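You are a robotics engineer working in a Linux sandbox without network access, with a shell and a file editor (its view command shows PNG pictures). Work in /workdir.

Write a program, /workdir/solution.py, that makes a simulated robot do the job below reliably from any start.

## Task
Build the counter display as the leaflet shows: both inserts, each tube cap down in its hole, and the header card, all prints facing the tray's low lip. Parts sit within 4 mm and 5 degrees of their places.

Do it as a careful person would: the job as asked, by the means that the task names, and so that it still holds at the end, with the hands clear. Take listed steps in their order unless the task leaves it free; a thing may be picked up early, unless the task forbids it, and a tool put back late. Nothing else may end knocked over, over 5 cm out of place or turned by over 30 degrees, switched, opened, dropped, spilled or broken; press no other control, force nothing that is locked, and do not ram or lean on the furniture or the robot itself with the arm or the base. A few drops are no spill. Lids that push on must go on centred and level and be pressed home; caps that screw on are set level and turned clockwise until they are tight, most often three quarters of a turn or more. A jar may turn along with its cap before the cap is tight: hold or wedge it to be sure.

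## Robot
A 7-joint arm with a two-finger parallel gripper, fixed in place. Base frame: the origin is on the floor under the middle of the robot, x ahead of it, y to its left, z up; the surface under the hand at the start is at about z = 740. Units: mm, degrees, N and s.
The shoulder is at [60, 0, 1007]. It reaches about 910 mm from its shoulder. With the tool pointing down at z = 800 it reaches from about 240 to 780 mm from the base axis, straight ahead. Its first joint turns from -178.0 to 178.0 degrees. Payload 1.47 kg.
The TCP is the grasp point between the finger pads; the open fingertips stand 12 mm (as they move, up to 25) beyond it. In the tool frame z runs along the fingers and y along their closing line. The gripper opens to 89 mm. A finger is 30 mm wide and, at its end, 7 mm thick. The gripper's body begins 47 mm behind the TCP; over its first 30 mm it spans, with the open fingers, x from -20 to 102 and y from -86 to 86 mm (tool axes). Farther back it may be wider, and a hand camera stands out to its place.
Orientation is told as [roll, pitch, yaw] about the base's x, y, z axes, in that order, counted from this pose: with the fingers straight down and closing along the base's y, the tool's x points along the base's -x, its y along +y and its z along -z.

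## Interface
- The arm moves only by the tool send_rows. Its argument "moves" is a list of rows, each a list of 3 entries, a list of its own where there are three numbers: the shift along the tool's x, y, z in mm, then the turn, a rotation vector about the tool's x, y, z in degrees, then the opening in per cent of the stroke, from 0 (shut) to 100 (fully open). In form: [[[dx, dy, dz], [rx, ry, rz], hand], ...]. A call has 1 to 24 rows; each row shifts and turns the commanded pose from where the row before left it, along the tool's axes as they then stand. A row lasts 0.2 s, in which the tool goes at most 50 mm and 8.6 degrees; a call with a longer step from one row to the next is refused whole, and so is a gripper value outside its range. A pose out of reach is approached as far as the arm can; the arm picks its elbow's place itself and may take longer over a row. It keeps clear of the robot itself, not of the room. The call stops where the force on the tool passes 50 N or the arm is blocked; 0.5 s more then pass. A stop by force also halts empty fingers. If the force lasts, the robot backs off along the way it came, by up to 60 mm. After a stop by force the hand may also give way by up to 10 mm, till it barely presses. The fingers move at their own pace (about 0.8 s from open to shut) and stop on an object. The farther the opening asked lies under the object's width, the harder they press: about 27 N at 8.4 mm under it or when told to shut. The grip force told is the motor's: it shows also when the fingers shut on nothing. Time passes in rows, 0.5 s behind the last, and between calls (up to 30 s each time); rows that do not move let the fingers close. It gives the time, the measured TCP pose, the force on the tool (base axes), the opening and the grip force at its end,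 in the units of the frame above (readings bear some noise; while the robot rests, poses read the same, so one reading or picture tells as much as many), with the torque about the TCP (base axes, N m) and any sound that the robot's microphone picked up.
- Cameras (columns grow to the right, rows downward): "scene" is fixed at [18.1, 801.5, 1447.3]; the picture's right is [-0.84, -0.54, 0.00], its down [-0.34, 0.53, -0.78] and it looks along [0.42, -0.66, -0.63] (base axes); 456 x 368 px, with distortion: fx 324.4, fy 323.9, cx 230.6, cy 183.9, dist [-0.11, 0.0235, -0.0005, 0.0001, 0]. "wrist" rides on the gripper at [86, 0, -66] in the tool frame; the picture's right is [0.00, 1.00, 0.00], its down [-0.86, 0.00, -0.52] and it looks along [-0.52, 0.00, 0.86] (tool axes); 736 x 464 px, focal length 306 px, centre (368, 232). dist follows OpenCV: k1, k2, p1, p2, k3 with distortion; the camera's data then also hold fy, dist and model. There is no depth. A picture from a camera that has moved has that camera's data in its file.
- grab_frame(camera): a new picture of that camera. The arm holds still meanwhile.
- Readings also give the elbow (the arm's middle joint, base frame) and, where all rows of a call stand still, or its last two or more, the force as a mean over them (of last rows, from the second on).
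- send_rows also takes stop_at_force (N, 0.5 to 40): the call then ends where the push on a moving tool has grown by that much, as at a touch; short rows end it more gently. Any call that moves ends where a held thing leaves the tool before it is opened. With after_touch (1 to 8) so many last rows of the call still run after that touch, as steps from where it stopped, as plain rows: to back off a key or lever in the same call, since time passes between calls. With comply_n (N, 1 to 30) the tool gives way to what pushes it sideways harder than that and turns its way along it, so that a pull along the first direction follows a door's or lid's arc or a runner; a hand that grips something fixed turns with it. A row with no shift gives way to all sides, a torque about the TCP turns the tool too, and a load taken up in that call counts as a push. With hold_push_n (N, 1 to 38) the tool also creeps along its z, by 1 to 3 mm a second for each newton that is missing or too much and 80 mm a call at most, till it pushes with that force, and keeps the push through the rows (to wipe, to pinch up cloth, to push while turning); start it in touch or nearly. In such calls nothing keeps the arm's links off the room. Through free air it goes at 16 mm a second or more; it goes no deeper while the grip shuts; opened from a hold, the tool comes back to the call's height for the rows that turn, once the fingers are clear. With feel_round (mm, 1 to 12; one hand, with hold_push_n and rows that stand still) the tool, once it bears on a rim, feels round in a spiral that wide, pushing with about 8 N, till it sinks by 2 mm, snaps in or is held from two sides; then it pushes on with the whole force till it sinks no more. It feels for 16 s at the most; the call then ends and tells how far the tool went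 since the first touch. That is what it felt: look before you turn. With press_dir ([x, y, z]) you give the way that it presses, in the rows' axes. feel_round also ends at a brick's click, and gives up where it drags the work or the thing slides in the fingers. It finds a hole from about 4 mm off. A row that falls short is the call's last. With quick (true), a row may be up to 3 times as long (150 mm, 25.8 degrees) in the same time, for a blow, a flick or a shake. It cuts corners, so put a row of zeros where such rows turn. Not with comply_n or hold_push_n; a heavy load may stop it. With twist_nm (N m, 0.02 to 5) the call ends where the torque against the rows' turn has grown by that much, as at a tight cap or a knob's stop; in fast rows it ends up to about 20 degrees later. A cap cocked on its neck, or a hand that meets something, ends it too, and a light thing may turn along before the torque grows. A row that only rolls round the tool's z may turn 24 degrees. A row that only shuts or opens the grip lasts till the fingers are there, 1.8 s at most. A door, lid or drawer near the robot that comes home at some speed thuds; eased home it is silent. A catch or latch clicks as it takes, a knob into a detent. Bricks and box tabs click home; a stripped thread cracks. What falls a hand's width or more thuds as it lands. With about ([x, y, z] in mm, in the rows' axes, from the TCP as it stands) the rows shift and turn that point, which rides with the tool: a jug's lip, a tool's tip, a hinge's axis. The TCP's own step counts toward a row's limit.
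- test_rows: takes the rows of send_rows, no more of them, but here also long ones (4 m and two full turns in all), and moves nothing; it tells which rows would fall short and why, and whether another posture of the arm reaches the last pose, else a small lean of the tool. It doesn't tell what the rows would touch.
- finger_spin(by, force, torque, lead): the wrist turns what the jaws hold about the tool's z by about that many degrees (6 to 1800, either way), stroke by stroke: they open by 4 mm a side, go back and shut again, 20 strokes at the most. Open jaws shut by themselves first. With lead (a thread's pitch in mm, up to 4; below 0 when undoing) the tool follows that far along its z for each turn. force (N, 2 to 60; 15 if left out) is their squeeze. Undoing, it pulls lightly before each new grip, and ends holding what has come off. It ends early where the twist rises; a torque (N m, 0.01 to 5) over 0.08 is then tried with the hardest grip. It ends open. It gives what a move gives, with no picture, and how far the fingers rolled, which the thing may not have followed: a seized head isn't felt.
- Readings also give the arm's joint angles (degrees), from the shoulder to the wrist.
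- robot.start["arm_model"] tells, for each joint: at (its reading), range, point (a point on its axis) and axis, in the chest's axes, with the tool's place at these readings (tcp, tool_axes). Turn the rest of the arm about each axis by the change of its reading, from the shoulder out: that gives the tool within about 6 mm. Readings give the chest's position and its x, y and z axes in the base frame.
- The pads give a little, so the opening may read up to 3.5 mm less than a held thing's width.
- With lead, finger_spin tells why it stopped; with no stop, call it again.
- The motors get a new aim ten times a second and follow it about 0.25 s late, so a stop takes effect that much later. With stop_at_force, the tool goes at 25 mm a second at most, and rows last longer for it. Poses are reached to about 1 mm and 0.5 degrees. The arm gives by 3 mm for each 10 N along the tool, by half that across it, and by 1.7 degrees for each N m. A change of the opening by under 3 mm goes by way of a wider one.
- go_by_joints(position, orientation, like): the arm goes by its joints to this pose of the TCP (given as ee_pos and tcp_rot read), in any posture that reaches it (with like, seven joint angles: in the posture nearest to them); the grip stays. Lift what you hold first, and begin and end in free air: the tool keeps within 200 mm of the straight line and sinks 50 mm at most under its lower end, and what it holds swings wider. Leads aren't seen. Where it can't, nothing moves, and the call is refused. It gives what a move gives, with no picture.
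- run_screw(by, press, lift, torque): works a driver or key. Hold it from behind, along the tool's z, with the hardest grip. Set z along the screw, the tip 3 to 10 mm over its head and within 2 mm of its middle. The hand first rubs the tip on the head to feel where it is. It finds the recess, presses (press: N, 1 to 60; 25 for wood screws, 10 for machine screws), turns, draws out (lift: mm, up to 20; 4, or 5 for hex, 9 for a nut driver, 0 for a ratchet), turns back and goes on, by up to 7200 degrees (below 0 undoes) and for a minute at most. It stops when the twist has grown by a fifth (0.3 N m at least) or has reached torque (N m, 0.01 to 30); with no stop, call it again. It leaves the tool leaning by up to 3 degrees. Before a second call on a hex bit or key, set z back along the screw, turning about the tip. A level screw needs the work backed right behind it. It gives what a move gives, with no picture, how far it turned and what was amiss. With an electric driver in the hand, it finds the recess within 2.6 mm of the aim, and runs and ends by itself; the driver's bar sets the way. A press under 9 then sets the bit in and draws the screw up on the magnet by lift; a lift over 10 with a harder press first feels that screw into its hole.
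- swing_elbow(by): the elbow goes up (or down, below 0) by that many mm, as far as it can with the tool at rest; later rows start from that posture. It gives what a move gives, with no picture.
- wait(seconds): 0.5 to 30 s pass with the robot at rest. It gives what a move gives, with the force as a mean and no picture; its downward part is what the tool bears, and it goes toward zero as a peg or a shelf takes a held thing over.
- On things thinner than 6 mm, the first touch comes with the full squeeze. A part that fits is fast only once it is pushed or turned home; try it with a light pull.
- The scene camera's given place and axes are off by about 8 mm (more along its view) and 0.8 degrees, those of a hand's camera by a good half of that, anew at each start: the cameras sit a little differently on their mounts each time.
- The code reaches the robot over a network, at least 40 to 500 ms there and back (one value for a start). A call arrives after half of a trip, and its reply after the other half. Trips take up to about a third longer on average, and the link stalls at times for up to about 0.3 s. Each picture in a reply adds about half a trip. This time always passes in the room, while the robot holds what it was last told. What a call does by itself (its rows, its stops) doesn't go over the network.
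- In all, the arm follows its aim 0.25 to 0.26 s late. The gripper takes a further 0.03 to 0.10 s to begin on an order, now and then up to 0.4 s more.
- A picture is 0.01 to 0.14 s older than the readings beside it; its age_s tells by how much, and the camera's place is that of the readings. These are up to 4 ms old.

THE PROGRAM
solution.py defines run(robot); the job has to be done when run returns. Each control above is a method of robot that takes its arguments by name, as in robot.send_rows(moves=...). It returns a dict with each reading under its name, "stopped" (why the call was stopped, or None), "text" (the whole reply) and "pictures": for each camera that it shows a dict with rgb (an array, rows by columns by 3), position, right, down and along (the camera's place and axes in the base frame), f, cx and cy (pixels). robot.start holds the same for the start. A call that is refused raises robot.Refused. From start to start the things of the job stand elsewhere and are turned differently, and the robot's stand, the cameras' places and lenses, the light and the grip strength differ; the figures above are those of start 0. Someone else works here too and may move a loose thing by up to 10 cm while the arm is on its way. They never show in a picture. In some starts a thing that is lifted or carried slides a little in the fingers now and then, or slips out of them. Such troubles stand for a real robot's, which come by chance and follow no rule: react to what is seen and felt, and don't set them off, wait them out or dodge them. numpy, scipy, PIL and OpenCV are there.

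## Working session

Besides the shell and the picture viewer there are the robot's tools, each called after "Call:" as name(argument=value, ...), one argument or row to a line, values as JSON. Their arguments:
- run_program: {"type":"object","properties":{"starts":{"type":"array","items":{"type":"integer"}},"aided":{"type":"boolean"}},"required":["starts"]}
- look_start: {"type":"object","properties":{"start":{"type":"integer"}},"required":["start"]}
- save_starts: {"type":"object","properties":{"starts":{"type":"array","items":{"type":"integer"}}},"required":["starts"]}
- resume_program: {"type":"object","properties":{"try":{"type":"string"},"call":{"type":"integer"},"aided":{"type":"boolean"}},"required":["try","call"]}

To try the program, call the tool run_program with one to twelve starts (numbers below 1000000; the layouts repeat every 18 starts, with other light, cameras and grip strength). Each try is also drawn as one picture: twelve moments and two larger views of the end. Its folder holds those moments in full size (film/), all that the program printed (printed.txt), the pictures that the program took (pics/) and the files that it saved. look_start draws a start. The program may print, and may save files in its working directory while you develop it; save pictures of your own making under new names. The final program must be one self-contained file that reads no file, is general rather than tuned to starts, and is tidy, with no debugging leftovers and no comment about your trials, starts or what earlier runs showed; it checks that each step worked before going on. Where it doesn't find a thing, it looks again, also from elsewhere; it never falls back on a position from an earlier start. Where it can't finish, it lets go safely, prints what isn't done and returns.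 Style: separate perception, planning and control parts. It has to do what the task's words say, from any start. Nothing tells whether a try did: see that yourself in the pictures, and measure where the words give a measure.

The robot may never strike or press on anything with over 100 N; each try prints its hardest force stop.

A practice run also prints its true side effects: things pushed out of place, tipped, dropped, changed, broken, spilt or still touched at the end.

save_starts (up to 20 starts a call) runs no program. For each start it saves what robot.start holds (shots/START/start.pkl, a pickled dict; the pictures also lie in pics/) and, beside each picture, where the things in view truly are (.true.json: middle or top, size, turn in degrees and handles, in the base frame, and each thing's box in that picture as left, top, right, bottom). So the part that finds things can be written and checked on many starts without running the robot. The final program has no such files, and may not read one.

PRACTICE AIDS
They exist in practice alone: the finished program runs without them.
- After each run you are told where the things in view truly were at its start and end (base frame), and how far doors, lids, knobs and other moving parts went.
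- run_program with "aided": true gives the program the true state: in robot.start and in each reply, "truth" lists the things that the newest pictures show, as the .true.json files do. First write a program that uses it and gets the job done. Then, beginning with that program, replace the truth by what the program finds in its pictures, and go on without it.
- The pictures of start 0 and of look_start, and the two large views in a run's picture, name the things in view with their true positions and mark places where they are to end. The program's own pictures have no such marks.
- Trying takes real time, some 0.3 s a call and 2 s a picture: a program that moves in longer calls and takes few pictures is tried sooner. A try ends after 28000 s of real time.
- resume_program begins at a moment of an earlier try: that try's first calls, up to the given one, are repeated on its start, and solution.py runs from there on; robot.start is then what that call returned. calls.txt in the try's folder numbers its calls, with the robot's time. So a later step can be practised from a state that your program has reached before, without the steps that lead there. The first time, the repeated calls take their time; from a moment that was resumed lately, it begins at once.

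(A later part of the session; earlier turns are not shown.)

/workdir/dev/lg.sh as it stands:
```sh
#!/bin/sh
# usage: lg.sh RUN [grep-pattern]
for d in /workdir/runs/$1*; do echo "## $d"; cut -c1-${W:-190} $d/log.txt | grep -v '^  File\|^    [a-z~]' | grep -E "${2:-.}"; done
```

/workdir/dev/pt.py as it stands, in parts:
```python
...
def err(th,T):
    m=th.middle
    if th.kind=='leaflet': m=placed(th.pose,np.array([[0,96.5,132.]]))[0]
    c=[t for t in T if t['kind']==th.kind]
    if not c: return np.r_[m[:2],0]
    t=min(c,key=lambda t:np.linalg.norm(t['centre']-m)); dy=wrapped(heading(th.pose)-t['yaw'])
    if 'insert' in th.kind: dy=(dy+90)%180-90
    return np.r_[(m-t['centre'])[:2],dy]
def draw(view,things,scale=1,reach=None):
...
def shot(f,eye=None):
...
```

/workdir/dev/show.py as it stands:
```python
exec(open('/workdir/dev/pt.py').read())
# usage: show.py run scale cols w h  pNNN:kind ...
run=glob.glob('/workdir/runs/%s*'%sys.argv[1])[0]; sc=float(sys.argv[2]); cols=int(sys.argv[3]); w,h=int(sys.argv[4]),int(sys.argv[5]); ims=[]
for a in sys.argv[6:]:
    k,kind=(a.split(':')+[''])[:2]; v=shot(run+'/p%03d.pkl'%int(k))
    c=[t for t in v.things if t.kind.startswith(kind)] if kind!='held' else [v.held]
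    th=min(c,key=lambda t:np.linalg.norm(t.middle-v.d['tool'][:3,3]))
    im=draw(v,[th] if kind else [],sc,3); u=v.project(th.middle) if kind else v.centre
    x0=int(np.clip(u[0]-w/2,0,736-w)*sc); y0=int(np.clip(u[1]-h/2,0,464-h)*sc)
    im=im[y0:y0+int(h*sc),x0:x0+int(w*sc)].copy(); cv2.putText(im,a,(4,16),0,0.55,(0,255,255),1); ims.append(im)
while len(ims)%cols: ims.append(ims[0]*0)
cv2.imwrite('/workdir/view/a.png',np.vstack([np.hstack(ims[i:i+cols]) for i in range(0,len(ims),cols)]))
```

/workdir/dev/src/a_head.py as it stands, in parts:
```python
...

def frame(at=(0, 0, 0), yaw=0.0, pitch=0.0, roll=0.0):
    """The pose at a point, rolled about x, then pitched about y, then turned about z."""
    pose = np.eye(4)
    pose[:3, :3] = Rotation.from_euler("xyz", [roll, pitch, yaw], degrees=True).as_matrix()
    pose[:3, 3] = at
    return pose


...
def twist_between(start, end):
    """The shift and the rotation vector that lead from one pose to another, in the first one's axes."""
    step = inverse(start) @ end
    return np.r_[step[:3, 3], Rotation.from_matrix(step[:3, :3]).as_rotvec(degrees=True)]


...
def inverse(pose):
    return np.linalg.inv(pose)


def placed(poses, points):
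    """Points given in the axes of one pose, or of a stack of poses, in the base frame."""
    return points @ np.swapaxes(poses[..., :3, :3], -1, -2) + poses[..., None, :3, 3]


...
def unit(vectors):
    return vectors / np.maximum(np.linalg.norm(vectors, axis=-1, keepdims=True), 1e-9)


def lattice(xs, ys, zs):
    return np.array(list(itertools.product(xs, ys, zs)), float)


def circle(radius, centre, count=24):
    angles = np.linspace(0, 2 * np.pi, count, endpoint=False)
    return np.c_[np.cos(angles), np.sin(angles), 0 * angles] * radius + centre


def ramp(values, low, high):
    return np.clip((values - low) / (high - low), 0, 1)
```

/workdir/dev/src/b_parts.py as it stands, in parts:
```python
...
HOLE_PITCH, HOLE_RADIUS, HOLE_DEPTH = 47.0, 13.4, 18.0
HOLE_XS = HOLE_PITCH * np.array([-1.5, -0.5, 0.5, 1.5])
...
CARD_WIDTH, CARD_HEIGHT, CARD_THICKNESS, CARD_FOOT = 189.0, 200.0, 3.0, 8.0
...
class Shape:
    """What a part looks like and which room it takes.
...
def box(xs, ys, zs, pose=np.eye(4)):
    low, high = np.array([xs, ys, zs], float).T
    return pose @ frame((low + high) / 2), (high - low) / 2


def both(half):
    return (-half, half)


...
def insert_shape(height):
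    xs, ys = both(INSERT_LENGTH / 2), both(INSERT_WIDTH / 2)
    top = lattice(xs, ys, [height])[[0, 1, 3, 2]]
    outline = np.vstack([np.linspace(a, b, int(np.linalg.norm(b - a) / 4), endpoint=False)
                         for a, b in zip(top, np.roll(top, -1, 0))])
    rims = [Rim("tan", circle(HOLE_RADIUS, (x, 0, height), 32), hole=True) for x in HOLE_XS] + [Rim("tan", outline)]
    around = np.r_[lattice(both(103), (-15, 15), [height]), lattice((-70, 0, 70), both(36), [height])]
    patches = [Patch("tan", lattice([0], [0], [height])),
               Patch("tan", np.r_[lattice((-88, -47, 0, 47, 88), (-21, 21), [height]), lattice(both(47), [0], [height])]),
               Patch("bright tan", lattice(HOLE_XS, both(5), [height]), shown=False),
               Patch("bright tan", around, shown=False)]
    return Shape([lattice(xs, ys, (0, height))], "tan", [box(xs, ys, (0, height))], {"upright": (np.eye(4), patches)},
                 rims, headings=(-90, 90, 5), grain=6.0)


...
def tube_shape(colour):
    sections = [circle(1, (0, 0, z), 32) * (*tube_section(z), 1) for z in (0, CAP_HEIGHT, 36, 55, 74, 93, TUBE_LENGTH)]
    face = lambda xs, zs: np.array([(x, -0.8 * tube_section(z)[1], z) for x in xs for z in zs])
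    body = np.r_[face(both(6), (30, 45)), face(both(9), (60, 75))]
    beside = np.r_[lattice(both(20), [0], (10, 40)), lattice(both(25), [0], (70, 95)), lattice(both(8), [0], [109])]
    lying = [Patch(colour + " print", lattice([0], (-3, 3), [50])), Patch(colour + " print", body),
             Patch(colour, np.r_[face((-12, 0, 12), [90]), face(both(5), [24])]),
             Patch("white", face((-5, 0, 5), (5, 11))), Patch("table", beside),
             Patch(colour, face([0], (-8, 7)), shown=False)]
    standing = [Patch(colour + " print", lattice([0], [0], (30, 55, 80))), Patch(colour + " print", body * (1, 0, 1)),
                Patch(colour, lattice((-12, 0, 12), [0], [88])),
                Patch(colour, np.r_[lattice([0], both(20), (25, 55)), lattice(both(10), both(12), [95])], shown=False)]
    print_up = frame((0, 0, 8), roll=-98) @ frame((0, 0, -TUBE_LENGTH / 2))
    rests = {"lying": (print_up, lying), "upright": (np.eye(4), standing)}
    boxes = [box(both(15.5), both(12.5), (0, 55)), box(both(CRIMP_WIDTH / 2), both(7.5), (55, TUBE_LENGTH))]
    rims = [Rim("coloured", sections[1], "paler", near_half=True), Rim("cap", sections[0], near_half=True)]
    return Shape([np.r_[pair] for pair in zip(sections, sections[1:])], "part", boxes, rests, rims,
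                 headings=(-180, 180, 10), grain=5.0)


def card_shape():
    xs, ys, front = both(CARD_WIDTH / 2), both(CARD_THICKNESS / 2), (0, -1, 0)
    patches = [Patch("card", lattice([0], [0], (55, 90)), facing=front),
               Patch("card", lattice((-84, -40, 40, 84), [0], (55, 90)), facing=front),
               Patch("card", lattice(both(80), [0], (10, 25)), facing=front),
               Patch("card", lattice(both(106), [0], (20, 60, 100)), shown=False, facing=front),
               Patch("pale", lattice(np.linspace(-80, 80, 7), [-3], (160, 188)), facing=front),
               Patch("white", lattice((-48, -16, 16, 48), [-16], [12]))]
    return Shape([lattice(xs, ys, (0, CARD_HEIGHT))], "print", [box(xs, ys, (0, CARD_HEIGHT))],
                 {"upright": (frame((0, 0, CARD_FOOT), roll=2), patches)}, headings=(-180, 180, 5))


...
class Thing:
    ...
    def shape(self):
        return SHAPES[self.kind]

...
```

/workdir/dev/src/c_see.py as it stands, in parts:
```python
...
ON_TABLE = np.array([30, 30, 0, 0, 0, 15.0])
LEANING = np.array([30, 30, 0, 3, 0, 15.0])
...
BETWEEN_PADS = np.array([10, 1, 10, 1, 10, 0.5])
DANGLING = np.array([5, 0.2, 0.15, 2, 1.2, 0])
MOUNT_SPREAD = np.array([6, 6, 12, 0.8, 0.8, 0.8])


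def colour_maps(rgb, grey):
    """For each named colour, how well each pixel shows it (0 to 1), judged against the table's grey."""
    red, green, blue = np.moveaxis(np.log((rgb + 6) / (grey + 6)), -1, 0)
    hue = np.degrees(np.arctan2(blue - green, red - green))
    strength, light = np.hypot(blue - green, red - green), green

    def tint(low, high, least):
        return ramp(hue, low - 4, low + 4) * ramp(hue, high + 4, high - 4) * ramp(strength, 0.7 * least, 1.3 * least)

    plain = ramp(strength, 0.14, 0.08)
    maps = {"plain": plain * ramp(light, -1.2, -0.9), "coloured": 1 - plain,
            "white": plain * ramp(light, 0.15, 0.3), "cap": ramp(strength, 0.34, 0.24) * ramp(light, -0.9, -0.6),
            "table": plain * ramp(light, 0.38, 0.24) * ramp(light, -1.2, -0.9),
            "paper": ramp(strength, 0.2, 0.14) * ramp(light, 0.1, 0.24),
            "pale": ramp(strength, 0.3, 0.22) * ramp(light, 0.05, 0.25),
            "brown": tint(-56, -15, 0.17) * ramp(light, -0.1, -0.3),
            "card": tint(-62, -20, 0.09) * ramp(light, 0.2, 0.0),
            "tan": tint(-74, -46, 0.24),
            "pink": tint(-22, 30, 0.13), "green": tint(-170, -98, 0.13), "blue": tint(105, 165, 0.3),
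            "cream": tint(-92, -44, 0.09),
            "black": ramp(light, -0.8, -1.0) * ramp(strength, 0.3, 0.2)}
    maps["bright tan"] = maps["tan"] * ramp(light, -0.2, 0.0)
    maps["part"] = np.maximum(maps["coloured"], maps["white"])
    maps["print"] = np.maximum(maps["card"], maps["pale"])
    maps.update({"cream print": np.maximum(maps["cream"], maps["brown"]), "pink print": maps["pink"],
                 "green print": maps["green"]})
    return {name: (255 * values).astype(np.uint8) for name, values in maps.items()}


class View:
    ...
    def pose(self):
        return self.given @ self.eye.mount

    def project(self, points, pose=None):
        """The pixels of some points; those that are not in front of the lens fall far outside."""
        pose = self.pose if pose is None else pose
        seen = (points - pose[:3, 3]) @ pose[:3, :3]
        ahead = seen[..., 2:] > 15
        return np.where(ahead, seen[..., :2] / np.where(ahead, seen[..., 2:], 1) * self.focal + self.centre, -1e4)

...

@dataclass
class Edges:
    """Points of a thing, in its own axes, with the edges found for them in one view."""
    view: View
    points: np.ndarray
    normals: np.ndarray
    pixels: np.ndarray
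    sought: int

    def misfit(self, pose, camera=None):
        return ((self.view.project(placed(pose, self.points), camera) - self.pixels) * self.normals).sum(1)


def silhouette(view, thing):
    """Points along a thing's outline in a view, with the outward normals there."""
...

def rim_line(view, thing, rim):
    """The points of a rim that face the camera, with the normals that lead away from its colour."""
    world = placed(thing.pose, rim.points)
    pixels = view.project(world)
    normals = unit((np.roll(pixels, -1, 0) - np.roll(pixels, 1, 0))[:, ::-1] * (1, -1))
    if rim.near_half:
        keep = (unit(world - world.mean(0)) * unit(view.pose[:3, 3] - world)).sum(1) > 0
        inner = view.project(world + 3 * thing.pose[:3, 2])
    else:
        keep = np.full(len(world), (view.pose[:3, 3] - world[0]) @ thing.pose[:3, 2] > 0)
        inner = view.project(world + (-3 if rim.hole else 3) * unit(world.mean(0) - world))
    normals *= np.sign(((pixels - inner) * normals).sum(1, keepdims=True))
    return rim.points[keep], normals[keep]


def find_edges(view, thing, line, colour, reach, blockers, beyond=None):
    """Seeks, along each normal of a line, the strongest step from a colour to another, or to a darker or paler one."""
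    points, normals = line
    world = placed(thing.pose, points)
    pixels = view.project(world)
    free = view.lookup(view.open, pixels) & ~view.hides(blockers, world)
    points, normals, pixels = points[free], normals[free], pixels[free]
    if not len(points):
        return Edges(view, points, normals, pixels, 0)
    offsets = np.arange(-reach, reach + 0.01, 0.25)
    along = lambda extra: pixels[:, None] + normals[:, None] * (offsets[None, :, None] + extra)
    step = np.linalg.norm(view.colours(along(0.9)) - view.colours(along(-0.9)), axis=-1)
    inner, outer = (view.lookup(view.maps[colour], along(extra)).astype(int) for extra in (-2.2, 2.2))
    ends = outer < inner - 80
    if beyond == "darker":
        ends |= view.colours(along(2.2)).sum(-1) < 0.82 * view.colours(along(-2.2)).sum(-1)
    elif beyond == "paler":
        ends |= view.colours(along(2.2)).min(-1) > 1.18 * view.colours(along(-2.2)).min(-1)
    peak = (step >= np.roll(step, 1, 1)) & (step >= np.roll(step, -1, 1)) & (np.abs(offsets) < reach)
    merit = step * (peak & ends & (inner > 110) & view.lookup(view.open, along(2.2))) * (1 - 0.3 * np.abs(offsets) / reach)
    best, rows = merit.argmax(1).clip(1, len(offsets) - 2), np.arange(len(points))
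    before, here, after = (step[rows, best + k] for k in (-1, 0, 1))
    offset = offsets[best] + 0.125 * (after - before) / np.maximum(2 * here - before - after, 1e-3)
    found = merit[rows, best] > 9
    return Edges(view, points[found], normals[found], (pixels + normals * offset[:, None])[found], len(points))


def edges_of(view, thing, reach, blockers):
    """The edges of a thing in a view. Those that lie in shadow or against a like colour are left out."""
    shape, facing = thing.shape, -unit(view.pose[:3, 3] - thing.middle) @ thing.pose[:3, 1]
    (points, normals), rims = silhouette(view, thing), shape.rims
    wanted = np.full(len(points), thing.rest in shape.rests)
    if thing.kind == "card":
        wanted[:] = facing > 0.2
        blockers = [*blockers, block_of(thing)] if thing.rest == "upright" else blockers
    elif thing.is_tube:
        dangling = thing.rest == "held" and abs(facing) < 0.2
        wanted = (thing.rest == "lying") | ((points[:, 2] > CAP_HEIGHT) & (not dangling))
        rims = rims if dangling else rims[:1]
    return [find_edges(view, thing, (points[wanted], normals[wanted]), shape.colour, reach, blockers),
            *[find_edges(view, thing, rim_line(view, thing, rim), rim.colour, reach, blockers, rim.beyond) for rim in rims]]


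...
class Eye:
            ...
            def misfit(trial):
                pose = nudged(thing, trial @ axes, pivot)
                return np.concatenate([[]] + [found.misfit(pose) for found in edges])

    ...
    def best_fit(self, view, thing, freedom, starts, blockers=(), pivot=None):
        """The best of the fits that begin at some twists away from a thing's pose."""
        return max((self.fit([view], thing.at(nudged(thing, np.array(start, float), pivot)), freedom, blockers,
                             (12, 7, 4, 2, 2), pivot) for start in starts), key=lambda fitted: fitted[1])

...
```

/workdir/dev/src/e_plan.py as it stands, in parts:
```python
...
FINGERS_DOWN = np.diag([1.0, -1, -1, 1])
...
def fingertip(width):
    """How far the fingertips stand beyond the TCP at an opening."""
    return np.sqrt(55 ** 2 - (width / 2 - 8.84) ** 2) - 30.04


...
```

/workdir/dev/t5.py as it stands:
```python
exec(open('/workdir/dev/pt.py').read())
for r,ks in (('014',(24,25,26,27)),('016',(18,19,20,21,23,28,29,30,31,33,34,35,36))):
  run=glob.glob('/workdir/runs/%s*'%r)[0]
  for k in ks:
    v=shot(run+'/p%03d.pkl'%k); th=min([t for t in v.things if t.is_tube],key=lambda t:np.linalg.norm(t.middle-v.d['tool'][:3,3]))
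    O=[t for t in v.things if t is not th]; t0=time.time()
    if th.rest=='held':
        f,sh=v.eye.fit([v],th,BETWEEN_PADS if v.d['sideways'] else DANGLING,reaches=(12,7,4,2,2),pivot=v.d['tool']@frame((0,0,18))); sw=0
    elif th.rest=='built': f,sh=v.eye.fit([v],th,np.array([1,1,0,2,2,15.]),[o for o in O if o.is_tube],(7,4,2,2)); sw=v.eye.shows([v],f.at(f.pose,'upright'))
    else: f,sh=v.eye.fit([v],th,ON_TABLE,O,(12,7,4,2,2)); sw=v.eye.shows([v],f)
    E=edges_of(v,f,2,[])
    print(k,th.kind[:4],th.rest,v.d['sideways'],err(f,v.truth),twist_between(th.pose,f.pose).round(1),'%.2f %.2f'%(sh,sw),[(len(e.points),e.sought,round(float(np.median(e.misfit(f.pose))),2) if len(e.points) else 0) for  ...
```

```bash
cd /workdir && W=150 dev/lg.sh 018 | grep -v 'stop:' | awk '/FILL 10/{f=1} !f' | grep -E 'enter|TROUBLE|FIND|MISSED|FILL|hold|SOUND' | cut -c1-135; W=190 dev/lg.sh 018 | awk '/FILL 10/{f=1} f' | head -24
```

```text
  45    76 === FILL 0 tall insert [ 0.  25.3  4. ]
  57    92   hold p012 True 0.91 [-0.4 -0.3 -0.3 -0.1  0.3 -0.1] err [-0.7  0.7 -0.2 -0.2] tilt 0 w 54.9
  61    96   hold p013 True 0.79 [ 0.2  0.1  0.2  0.1 -0.  -0. ] err [-0.4 -0.2  0.1 -0. ] tilt 0 w 54.9
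  70   107   enter True at [-0.1 -0.4 -0.2] [-0.1, -0.6, 0.1] [0.04, 0.01, -0.03]
  74   110 === FILL 1 low insert [  0.  -31.2   4. ]
  86   123   hold p016 True 0.92 [-0.6 -0.2 -0.6  0.   0.3 -0. ] err [-0.8  0.5 -0.4  0.1] tilt 0 w 54.9
  90   129   hold p017 True 0.86 [ 0.1  0.1 -0.1  0.3 -0.   0.1] err [ 0.3  0.5  0.3 -0.2] tilt 0 w 54.9
  90   129   TROUBLE the tray is not where it was
  92   133 FIND tray [526.4 144.6 759.4]
 137   200   hold p028 True 0.85 [-0.3 -0.   0.1 -0.   0.1 -0. ] err [-0.2 -0.2 -0.4 -0.3] tilt 0 w 54.9
 137   200   TROUBLE the tray is not where it was
 139   204 FIND tray [526.4 144.6 759.4]
 184   270   hold p039 True 0.81 [-0.2  0.1 -0.   0.2 -0.1  0. ] err [-0.1  0.1 -0.6 -0.1] tilt 0 w 54.9
 184   270   TROUBLE the tray is not where it was
 186   274 FIND tray [526.4 144.6 759.4]
 231   341   hold p050 True 0.84 [-0.6  0.   0.  -0.1  0.3 -0. ] err [-0.1  0.1  0.1 -0.1] tilt 1 w 54.9
 231   341   TROUBLE the tray is not where it was
 233   345 FIND tray [526.4 144.6 759.4]
 278   413   hold p061 True 0.82 [-0.2 -0.   0.2 -0.1  0.  -0. ] err [ 0.5  0.1  0.1 -0. ] tilt 0 w 54.9
 282   418   enter True at [ 0.7  0.1 29.6] [0.3, 0.6, 0.0] [-0.02, 0.02, 0.02]
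 286   421 === FILL 2 cream tube [-70.5   0.   36. ]
 301   444   hold p064 True 0.83 [ 0.1 -0.9 -0.8 -0.3  0.1  0.1] err [-0.1 -0.2 -0.7  0.1] tilt 1 w 30.4
 320   472   hold p066 True 0.80 [-0.3 -0.1  0.  -0.1  0.9 -0. ] err [-0.3  0.1  0.4  0.1] tilt 0 w 6.2
 327   481   enter True at [0.1 0.5 0. ] [0.0, -0.1, 1.8] [-0.01, 0.03, -0.01]
 331   485 === FILL 3 cream tube [-23.5   0.   36. ]
 345   508   hold p069 True 0.96 [ 0.1 -0.9 -0.7 -0.5  0.2  0.1] err [ 0.2 -0.5 -0.4  0.2] tilt 1 w 30.6
 364   536   hold p071 True 0.80 [0.6 0.1 0.  0.1 0.7 0. ] err [-0.  -0.1 -0.5 -0.4] tilt 0 w 6.0
 371   545   enter True at [ 0.2  1.  -0.4] [-0.3, -0.6, 1.3] [0.02, 0.02, 0.02]
 375   548 === FILL 4 pink tube [23.5  0.  36. ]
 390   572   hold p074 True 0.93 [ 0.1 -0.  -2.  -0.4  0.2  0.1] err [ 0.4 -0.2 -0.7  0.4] tilt 1 w 30.3
 409   603   hold p076 True 0.80 [-1.2  0.8  0.   0.5  1.1 -0. ] err [-0.3  0.8  0.6 -0.1] tilt 1 w 6.0
 416   612   enter True at [-0.5  0.6  0.1] [-0.3, 0.0, -0.1] [-0.01, -0.02, -0.06]
 420   615 === FILL 5 pink tube [70.5  0.  36. ]
 435   639   hold p079 True 0.84 [ 0.1  0.1 -1.8 -0.5  0.1  0.2] err [-0.2  0.  -0.6  0.2] tilt 0 w 31.8
 455   673   hold p081 True 0.80 [ 0.6 -0.6  0.  -0.4  0.9 -0. ] err [ 0.1  0.3  0.1 -0. ] tilt 0 w 6.0
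 462   682   enter True at [-0.4  0.4 -0.1] [-0.5, 0.2, 0.2] [-0.03, 0.01, -0.03]
 466   685 === FILL 6 pink tube [-70.5   0.   14. ]
 480   709   hold p084 True 0.88 [-0.  -0.5 -2.1 -0.5  0.3  0.2] err [ 0.  -0.9 -0.2  0.3] tilt 0 w 30.5
 499   740   hold p086 True 0.83 [-1.8  0.3  0.   0.2  1.1  0. ] err [ 0.5  0.3  0.4 -0.3] tilt 0 w 6.1
 506   749   enter True at [-0.2  0.6  0. ] [-0.4, -0.6, 0.8] [-0.04, -0.03, -0.03]
 510   752 === FILL 7 green tube [-23.5   0.   14. ]
 525   778   hold p089 True 0.97 [ 0.2 -0.2 -0.3 -0.5  0.1 -0. ] err [ 0.3 -0.4 -0.2  0.1] tilt 1 w 30.6
 545   810   hold p091 True 0.90 [-0.1 -0.1  0.  -0.1  1.1  0. ] err [-0.   0.5  0.4 -0.4] tilt 0 w 6.2
 552   819   enter True at [-0.3  0.1  0.3] [0.7, 0.1, 0.6] [0.0, -0.08, 0.02]
 556   822 === FILL 8 green tube [23.5  0.  14. ]
 571   848   hold p094 True 0.97 [-0.3 -0.4 -1.4 -0.4  0.6  0.2] err [-0.1  0.5 -1.2  0.1] tilt 1 w 30.3
 590   878   hold p096 True 0.87 [2.7 0.5 0.  0.3 1.  0. ] err [ 0.3 -0.1 -0.7 -0.4] tilt 0 w 6.1
 597   887   enter True at [ 0.1  0.8 -0.4] [-0.3, 0.2, 0.8] [-0.02, 0.01, 0.0]
 601   890 === FILL 9 green tube [70.5  0.  14. ]
 615   914   hold p099 True 0.93 [ 0.8  0.2 -2.  -0.5 -0.5  0.2] err [ 0.5 -0.7 -0.4  0.1] tilt 1 w 30.4
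 635   947   hold p101 True 0.87 [-0.9 -0.4  0.  -0.3  1.   0. ] err [-0.   1.   0.6 -0.4] tilt 0 w 6.1
 642   956   enter True at [0.6 1.  0.6] [0.2, -1.1, -0.2] [-0.06, 0.01, 0.0]
 646   959 === FILL 10 card [ 0.  58.7  4. ]
 646   959 take card upright [ 622.2 -159.6  848.3] -> built [468.1 145.6 844.4] cost 10/0/20
 658   975   hold p104 True 0.97 [0. 0. 0. 0. 0. 0.] err [ 1.   1.5  1.  -0.2] tilt 2 w 2.6
 658   975   took w 2.6
 663   987   hold p105 True 0.97 [0. 0. 0. 0. 0. 0.] err [-0.5 -1.5  0.9 -0.2] tilt 0 w 2.6
 663   987   refit p105 tray False 0.00 moved [0. 0. 0.] err [ 0.8 -0.6  0.4 -0.2] tilt 0
 663   987   TROUBLE the tray is not where it was
 664   988 FIND tray [526.8 144.4 759.4]
 705  1052   found False built [526.8 144.4 759.4] err [-3.2 27.4  0.4  5.8] tilt 0
 709  1060   hold p116 True 0.00 [0. 0. 0. 0. 0. 0.] err [-0.3 -1.7  1.  -0.2] tilt 0 w 2.6
 709  1060   refit p116 tray False 0.00 moved [0. 0. 0.] err [-3.2 27.4  0.4  5.8] tilt 0
 709  1060   TROUBLE the tray is not where it was
 710  1061 FIND tray [526.8 144.4 759.4]
 751  1124   found False built [526.8 144.4 759.4] err [-14.2  82.4   0.4   5.8] tilt 0
 755  1132   hold p127 True 0.00 [0. 0. 0. 0. 0. 0.] err [ 0.3 -2.2  1.1 -0.2] tilt 0 w 2.8
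 755  1132   refit p127 tray False 0.00 moved [0. 0. 0.] err [-14.2  82.4   0.4   5.8] tilt 0
 755  1132   TROUBLE the tray is not where it was
 756  1133 FIND tray [526.8 144.4 759.4]
 760  1140   found True upright [539.3  62.7 759.4] err [  -1.7    0.7    0.4 -179.9] tilt 0
 764  1146   hold p129 True 0.00 [0. 0. 0. 0. 0. 0.] err [ 0.6  5.8  0.1 -0.1] tilt 2 w 2.8
 764  1146   refit p129 tray False 0.41 moved [0. 0. 0.] err [  -1.7    0.7    0.4 -179.9] tilt 0
 764  1146   TROUBLE the tray is not where it was
 765  1147 FIND tray [539.3  62.7 759.4]
 769  1153   found True upright [538.4  79.1 759.4] err [-2.6 17.1  0.4  3.5] tilt 0
```

```bash
cd /workdir && python3 dev/show.py 018 1 2 736 464 103:card 104:held 105:held 17:tray; cat > dev/t7.py <<'EOF'
exec(open('/workdir/dev/pt.py').read())
run=glob.glob('/workdir/runs/018*')[0]
for k in range(105,117):
    v=shot(run+'/p%03d.pkl'%k); print(k,v.d['call'],v.d['tool'][:3,3],[(t['centre'],t['yaw']) for t in v.truth if t['kind']=='tray'])
EOF
python3 dev/t7.py
```

```text
105 663 [ 468.   121.5 1013.4] [([526.0, 145.0, 759.0], 89.0)]
106 668 [ 475.7  128.5 1146.1] [([526.0, 145.0, 759.0], 89.0)]
107 672 [ 533.3   91.  1146. ] [([526.0, 145.0, 759.0], 89.0)]
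108 677 [ 502.   192.1 1146.2] [([526.0, 145.0, 759.0], 89.0)]
109 681 [ 279.6  219.5 1074.6] [([526.0, 145.0, 759.0], 89.0)]
110 685 [ 428.6  332.7 1069.2] [([526.0, 145.0, 759.0], 89.0)]
111 689 [ 529.    82.6 1069.6] [([526.0, 145.0, 759.0], 89.0)]
112 693 [ 483.2 -171.4 1069.5] [([530.0, 117.0, 759.0], 83.0)]
113 697 [ 341.3 -131.1 1074.3] [([530.0, 117.0, 759.0], 83.0)]
114 701 [ 286.5   -0.3 1074.4] [([530.0, 117.0, 759.0], 83.0)]
115 705 [ 385.5   57.6 1074.7] [([530.0, 117.0, 759.0], 83.0)]
116 709 [ 467.   121.  1012.4] [([530.0, 117.0, 759.0], 83.0)]
```

View /workdir/view/a.png

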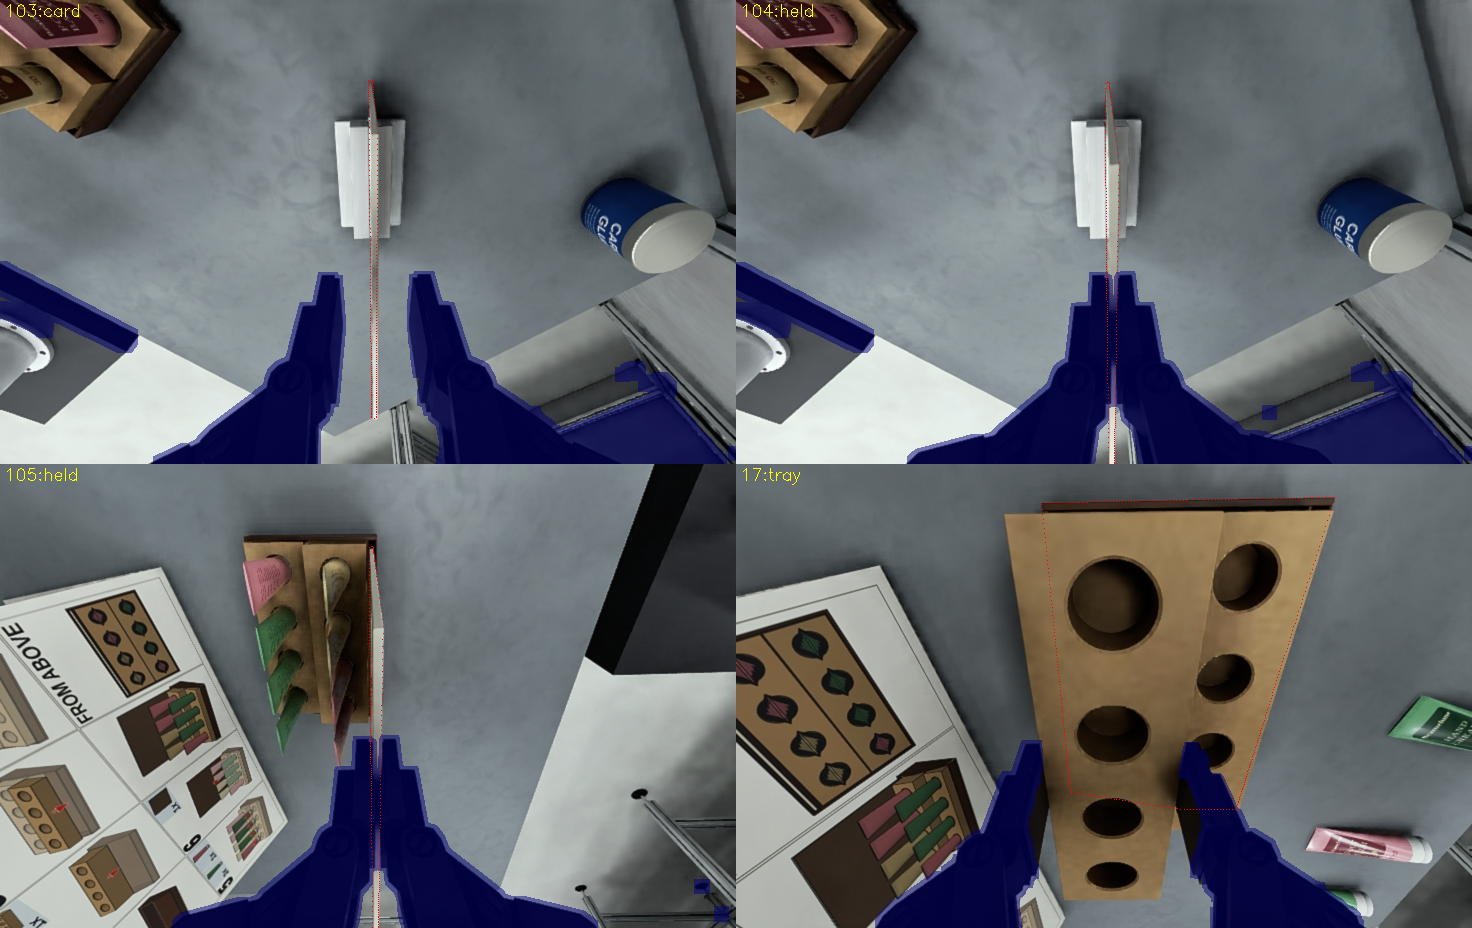

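```bash
cd /workdir && cat > dev/t7.py <<'EOF'
exec(open('/workdir/dev/pt.py').read())
run=glob.glob('/workdir/runs/%s*'%sys.argv[1])[0]; ims=[]
for k in sys.argv[2:]:
    v=shot(run+'/p%03d.pkl'%int(k)); raw=v.d['pic']['rgb'][:,:,::-1]
    im=cv2.resize(raw[60:200,345:405],None,fx=6,fy=6,interpolation=cv2.INTER_CUBIC); ims.append(im)
cv2.imwrite('/workdir/view/a.png',np.hstack(ims))
EOF
python3 dev/t7.py 018 103 104 105 116
```

```text
(no output)
```

View /workdir/view/a.png

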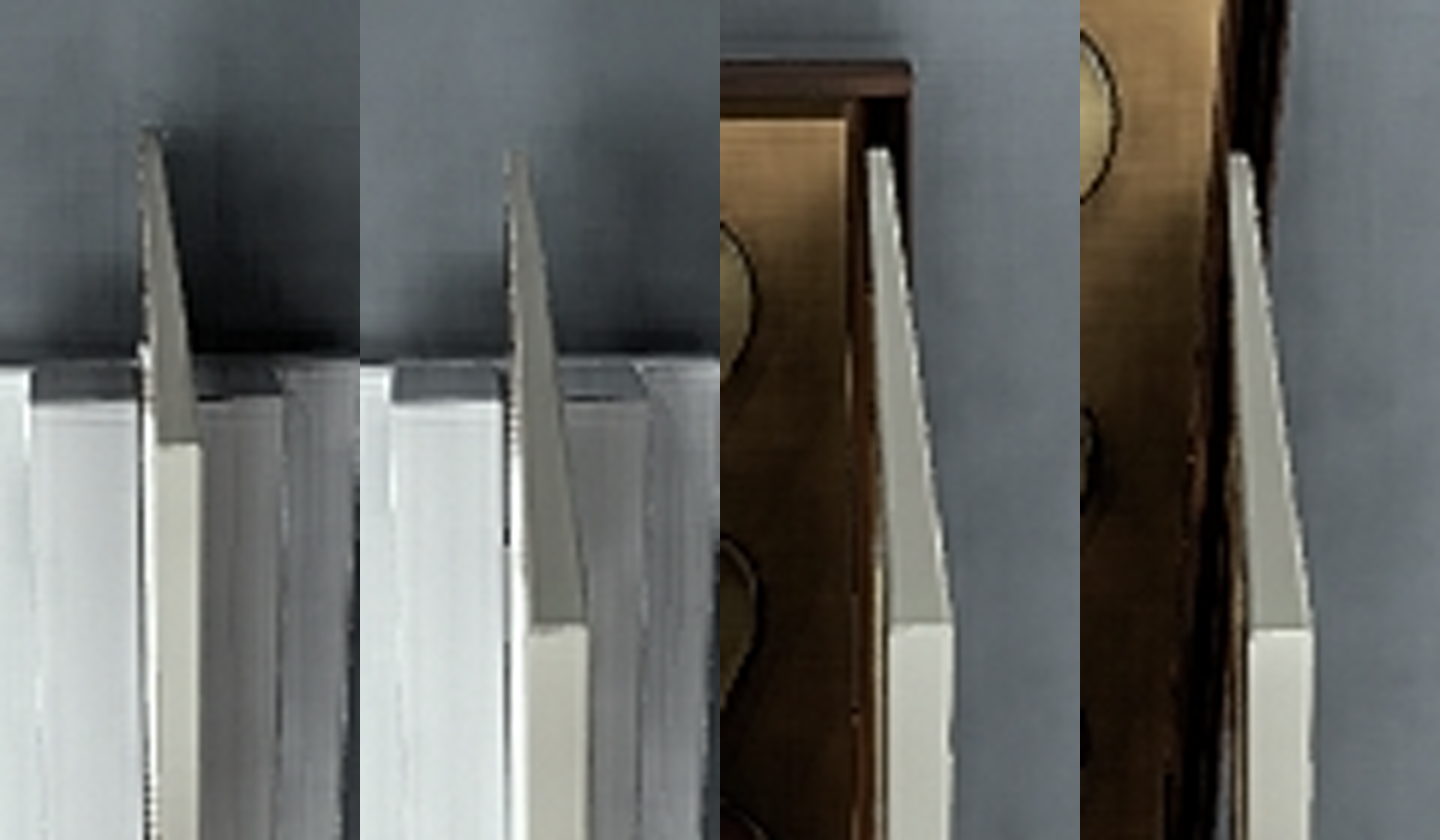

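```bash
cd /workdir && python3 - <<'EOF'
p='dev/src/b_parts.py'; s=open(p).read()
a=s.index('@dataclass\nclass Rim'); b=s.index('@dataclass\nclass Shape')
s=s[:a]+'''@dataclass
class Rim:
    """Points on the border of a coloured surface, with the directions out of it and in which it faces.

    In pictures the colour ends there, or gives way to a "darker" or "paler" one.
    """
    colour: str
    points: np.ndarray
    outward: np.ndarray
    facing: np.ndarray
    beyond: str = "darker"


'''+s[b:]
a=s.index('    top = lattice(xs, ys, [height])'); b=s.index('    around = np.r_[lattice(both(103)')
s=s[:a]+'''    spokes = circle(1, (0, 0, 0), 32)
    rims = [Rim("tan", HOLE_RADIUS * spokes + (x, 0, height), -spokes, UP) for x in HOLE_XS]
    for sign in both(1):
        rims += [Rim("tan", lattice(np.linspace(-92, 92, 47), [sign * ys[1]], [height]), (0, sign, 0), UP),
                 Rim("tan", lattice([sign * xs[1]], np.linspace(-25, 25, 13), [height]), (sign, 0, 0), UP)]
'''+s[b:]
s=s.replace('''    rims = [Rim("coloured", sections[1], "paler", near_half=True), Rim("cap", sections[0], near_half=True)]
''','''    spokes = circle(1, (0, 0, 0), 32)
    rims = [Rim("coloured", sections[1], -UP, spokes, "paler"), Rim("cap", sections[0], -UP, spokes)]
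''')
s=s.replace('''    return Shape([lattice(xs, ys, (0, CARD_HEIGHT))], "print", [box(xs, ys, (0, CARD_HEIGHT))],
                 {"upright": (frame((0, 0, CARD_FOOT), roll=2), patches)}, headings=(-180, 180, 5))''','''    rims = [Rim("board", lattice(np.linspace(-90, 90, 16), [y], [CARD_HEIGHT]), (0, np.sign(y), 0), UP) for y in ys]
    for x in xs:
        end, across = (np.sign(x), 0, 0), np.linspace(-0.6, 0.6, 4)
        rims += [*[Rim("board", lattice([x], [y], np.arange(10, CARD_HEIGHT, 8)), (0, np.sign(y), 0), end) for y in ys],
                 Rim("board", lattice([x], across, [0]), -UP, end),
                 Rim("board", lattice([x], across, [CARD_HEIGHT]), UP, end, "paler")]
    return Shape([lattice(xs, ys, (0, CARD_HEIGHT))], "print", [box(xs, ys, (0, CARD_HEIGHT))],
                 {"upright": (frame((0, 0, CARD_FOOT), roll=2), patches)}, rims, headings=(-180, 180, 5))''')
open(p,'w').write(s)

p='dev/src/a_head.py'; s=open(p).read()
s=s.replace('''
def frame(at=''','''
UP = np.array([0.0, 0, 1])


def frame(at=''',1)
open(p,'w').write(s)

p='dev/src/c_see.py'; s=open(p).read()
a=s.index('def rim_line'); b=s.index('def find_edges')
s=s[:a]+'''def rim_line(view, thing, rim):
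    """The points of a rim that face the camera, with the normals that lead away from its colour."""
    pixels, ahead, outside = (view.project(placed(thing.pose, rim.points + step))
                              for step in (0, np.cross(rim.outward, rim.facing), rim.outward))
    normals = unit((ahead - pixels)[:, ::-1] * (1, -1))
    normals *= np.sign(((outside - pixels) * normals).sum(1, keepdims=True))
    seen = ((placed(inverse(thing.pose), view.pose[None, :3, 3]) - rim.points) * rim.facing).sum(1) > 0
    return rim.points[seen], normals[seen]


'''+s[b:]
s=s.replace('''        wanted[:] = facing > 0.2
''','''        wanted[:] = facing > 0.2
        rims = rims if abs(facing) < 0.06 else []
''')
s=s.replace('''            "cream": tint(-92, -44, 0.09),
''','''            "cream": tint(-92, -44, 0.09),
            "board": tint(-95, -35, 0.1) * ramp(strength, 0.36, 0.28) * ramp(light, -0.7, -0.5),
''')
s=s.replace('''    return [find_edges(view, thing, (points[wanted], normals[wanted]), shape.colour, reach, blockers),
            *[find_edges(view, thing, rim_line(view, thing, rim), rim.colour, reach, blockers, rim.beyond) for rim in rims]]''','''    lines = [((points[wanted], normals[wanted]), shape.colour, None)]
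    lines += [(rim_line(view, thing, rim), rim.colour, rim.beyond) for rim in rims]
    return [find_edges(view, thing, line, colour, reach, blockers, beyond) for line, colour, beyond in lines if len(line[0])]''')
s=s.replace('''DANGLING = np.array([5, 0.2, 0.15, 2, 1.2, 0])
''','''DANGLING = np.array([5, 0.2, 0.15, 2, 1.2, 0])
HANGING = np.array([5, 0.15, 0.5, 2, 3, 0.1])
NESTED = np.array([1, 1, 0, 0, 0, 0.5])
''')
open(p,'w').write(s)
EOF
cat > dev/t8.py <<'EOF'
exec(open('/workdir/dev/pt.py').read())
run=glob.glob('/workdir/runs/%s*'%sys.argv[1])[0]; ims=[]
for k in map(int,sys.argv[2:]):
    v=shot(run+'/p%03d.pkl'%k); th=v.get('card'); O=[t for t in v.things if t is not th]
    if th.rest=='held': f,sh=v.eye.best_fit(v,th,HANGING,[np.zeros(6)],pivot=v.d['tool']@frame((0,0,20)))
    else: f,sh=v.eye.best_fit(v,th,LEANING,[np.zeros(6)],O)
    E=edges_of(v,f,2,[])
    print(k,th.rest,err(f,v.truth),twist_between(th.pose,f.pose).round(2),'%.2f'%sh,[(len(e.points),e.sought,round(float(np.median(e.misfit(f.pose))),2) if len(e.points) else 0) for e in E])
    if th.rest=='held':
        print('    hold',twist_between(frame((-25,0,fingertip(3)+178))@FINGERS_DOWN@frame(yaw=0 if f.pose[:3,0]@v.d['tool'][:3,0]>0 else 180),inverse(v.d['tool'])@f.pose).round(2))
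        for kind in ('tray','tall insert','low insert'):
            t=v.get(kind); t.rest='upright' if kind=='tray' else t.rest; g,sh=v.eye.best_fit(v,t,ON_TABLE,[np.zeros(6)],[o for o in v.things if o is not t]); print('   ',kind,err(g,v.truth),'%.2f'%sh,sum(e.sought for e in edges_of(v,g,2,[o for o in v.things if o is not t])))
    sc=6; im=draw(v,[f],sc,2); u=v.project(f.middle); ims.append(im[60*sc:200*sc,345*sc:405*sc])
cv2.imwrite('/workdir/view/a.png',np.hstack(ims))
EOF
python3 dev/t8.py 018 103 104 105 116; python3 dev/t5.py | grep 'held False'
```

```text
103 upright [-0.42 -0.47 -0.  ] [ 1.   -0.43  0.02 -0.31  0.01  0.18] 0.51 [(10, 16, 0.55), (10, 16, 0.29), (13, 24, -0.15), (13, 24, -0.06), (0, 4, 0), (4, 4, 0.0)]
104 held [-0.88 -0.98 -0.2 ] [ 4.61  0.48  0.36  0.15 -0.85  0.02] 0.54 [(5, 7, 0.87), (4, 8, 0.05), (17, 24, 0.16), (15, 24, 0.16), (0, 4, 0), (4, 4, 0.12)]
    hold [ 4.61  0.48  0.36  0.15 -0.85  0.02]
    tray [ 0.59 -0.   -0.22] 0.84 69
    tall insert [ 1.19  0.11 -0.54] 1.00 27
    low insert [ 0.83 -0.39 -0.45] 0.96 28
105 held [-0.65 -0.1  -0.22] [ 1.55  0.27  0.07  0.04 -0.08 -0.02] 0.90 [(6, 7, 0.92), (6, 7, -0.18), (24, 24, 0.08), (24, 24, 0.02), (4, 4, 0.01), (4, 4, -0.01)]
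    hold [ 1.55  0.27  0.07  0.04 -0.08 -0.02]
    tray [ 0.32 -0.52 -0.02] 0.88 60
    tall insert [-0.04 -0.2  -0.12] 0.65 132
    low insert [-0.27 -0.71 -0.02] 0.84 42
116 held [-0.43  0.2  -0.23] [ 2.23  0.2   0.13  0.01 -0.22 -0.03] 0.94 [(6, 7, 0.87), (6, 7, -0.11), (24, 24, 0.01), (24, 24, -0.06), (4, 4, 0.01), (4, 4, 0.14)]
    hold [ 2.23  0.2   0.13  0.01 -0.22 -0.03]
    tray [ 1.03 27.75  2.29] 0.03 80
    tall insert [ 0.84 14.09  0.49] 0.59 139
    low insert [-10.17  33.44   0.17] 0.25 56
26 crea held False [-0.3  -0.17 -0.1 ] [-2.8  0.6  0.   0.4  1.  -0. ] 0.80 0.00 [(10, 15, -0.24), (15, 15, 0.15)]
20 crea held False [ 0.12  0.03 -0.3 ] [-1.2 -0.1  0.  -0.   1.  -0. ] 0.80 0.00 [(9, 15, -0.31), (15, 15, 0.19)]
30 crea held False [ 0.13 -0.16 -0.39] [ 1.5  0.5  0.   0.3  0.9 -0. ] 0.83 0.00 [(10, 15, -0.37), (15, 15, 0.16)]
35 pink held False [ 0.21  0.2  -0.2 ] [ 2.7 -0.5  0.  -0.3  0.8 -0. ] 0.80 0.00 [(9, 15, -0.34), (15, 15, 0.17)]
```

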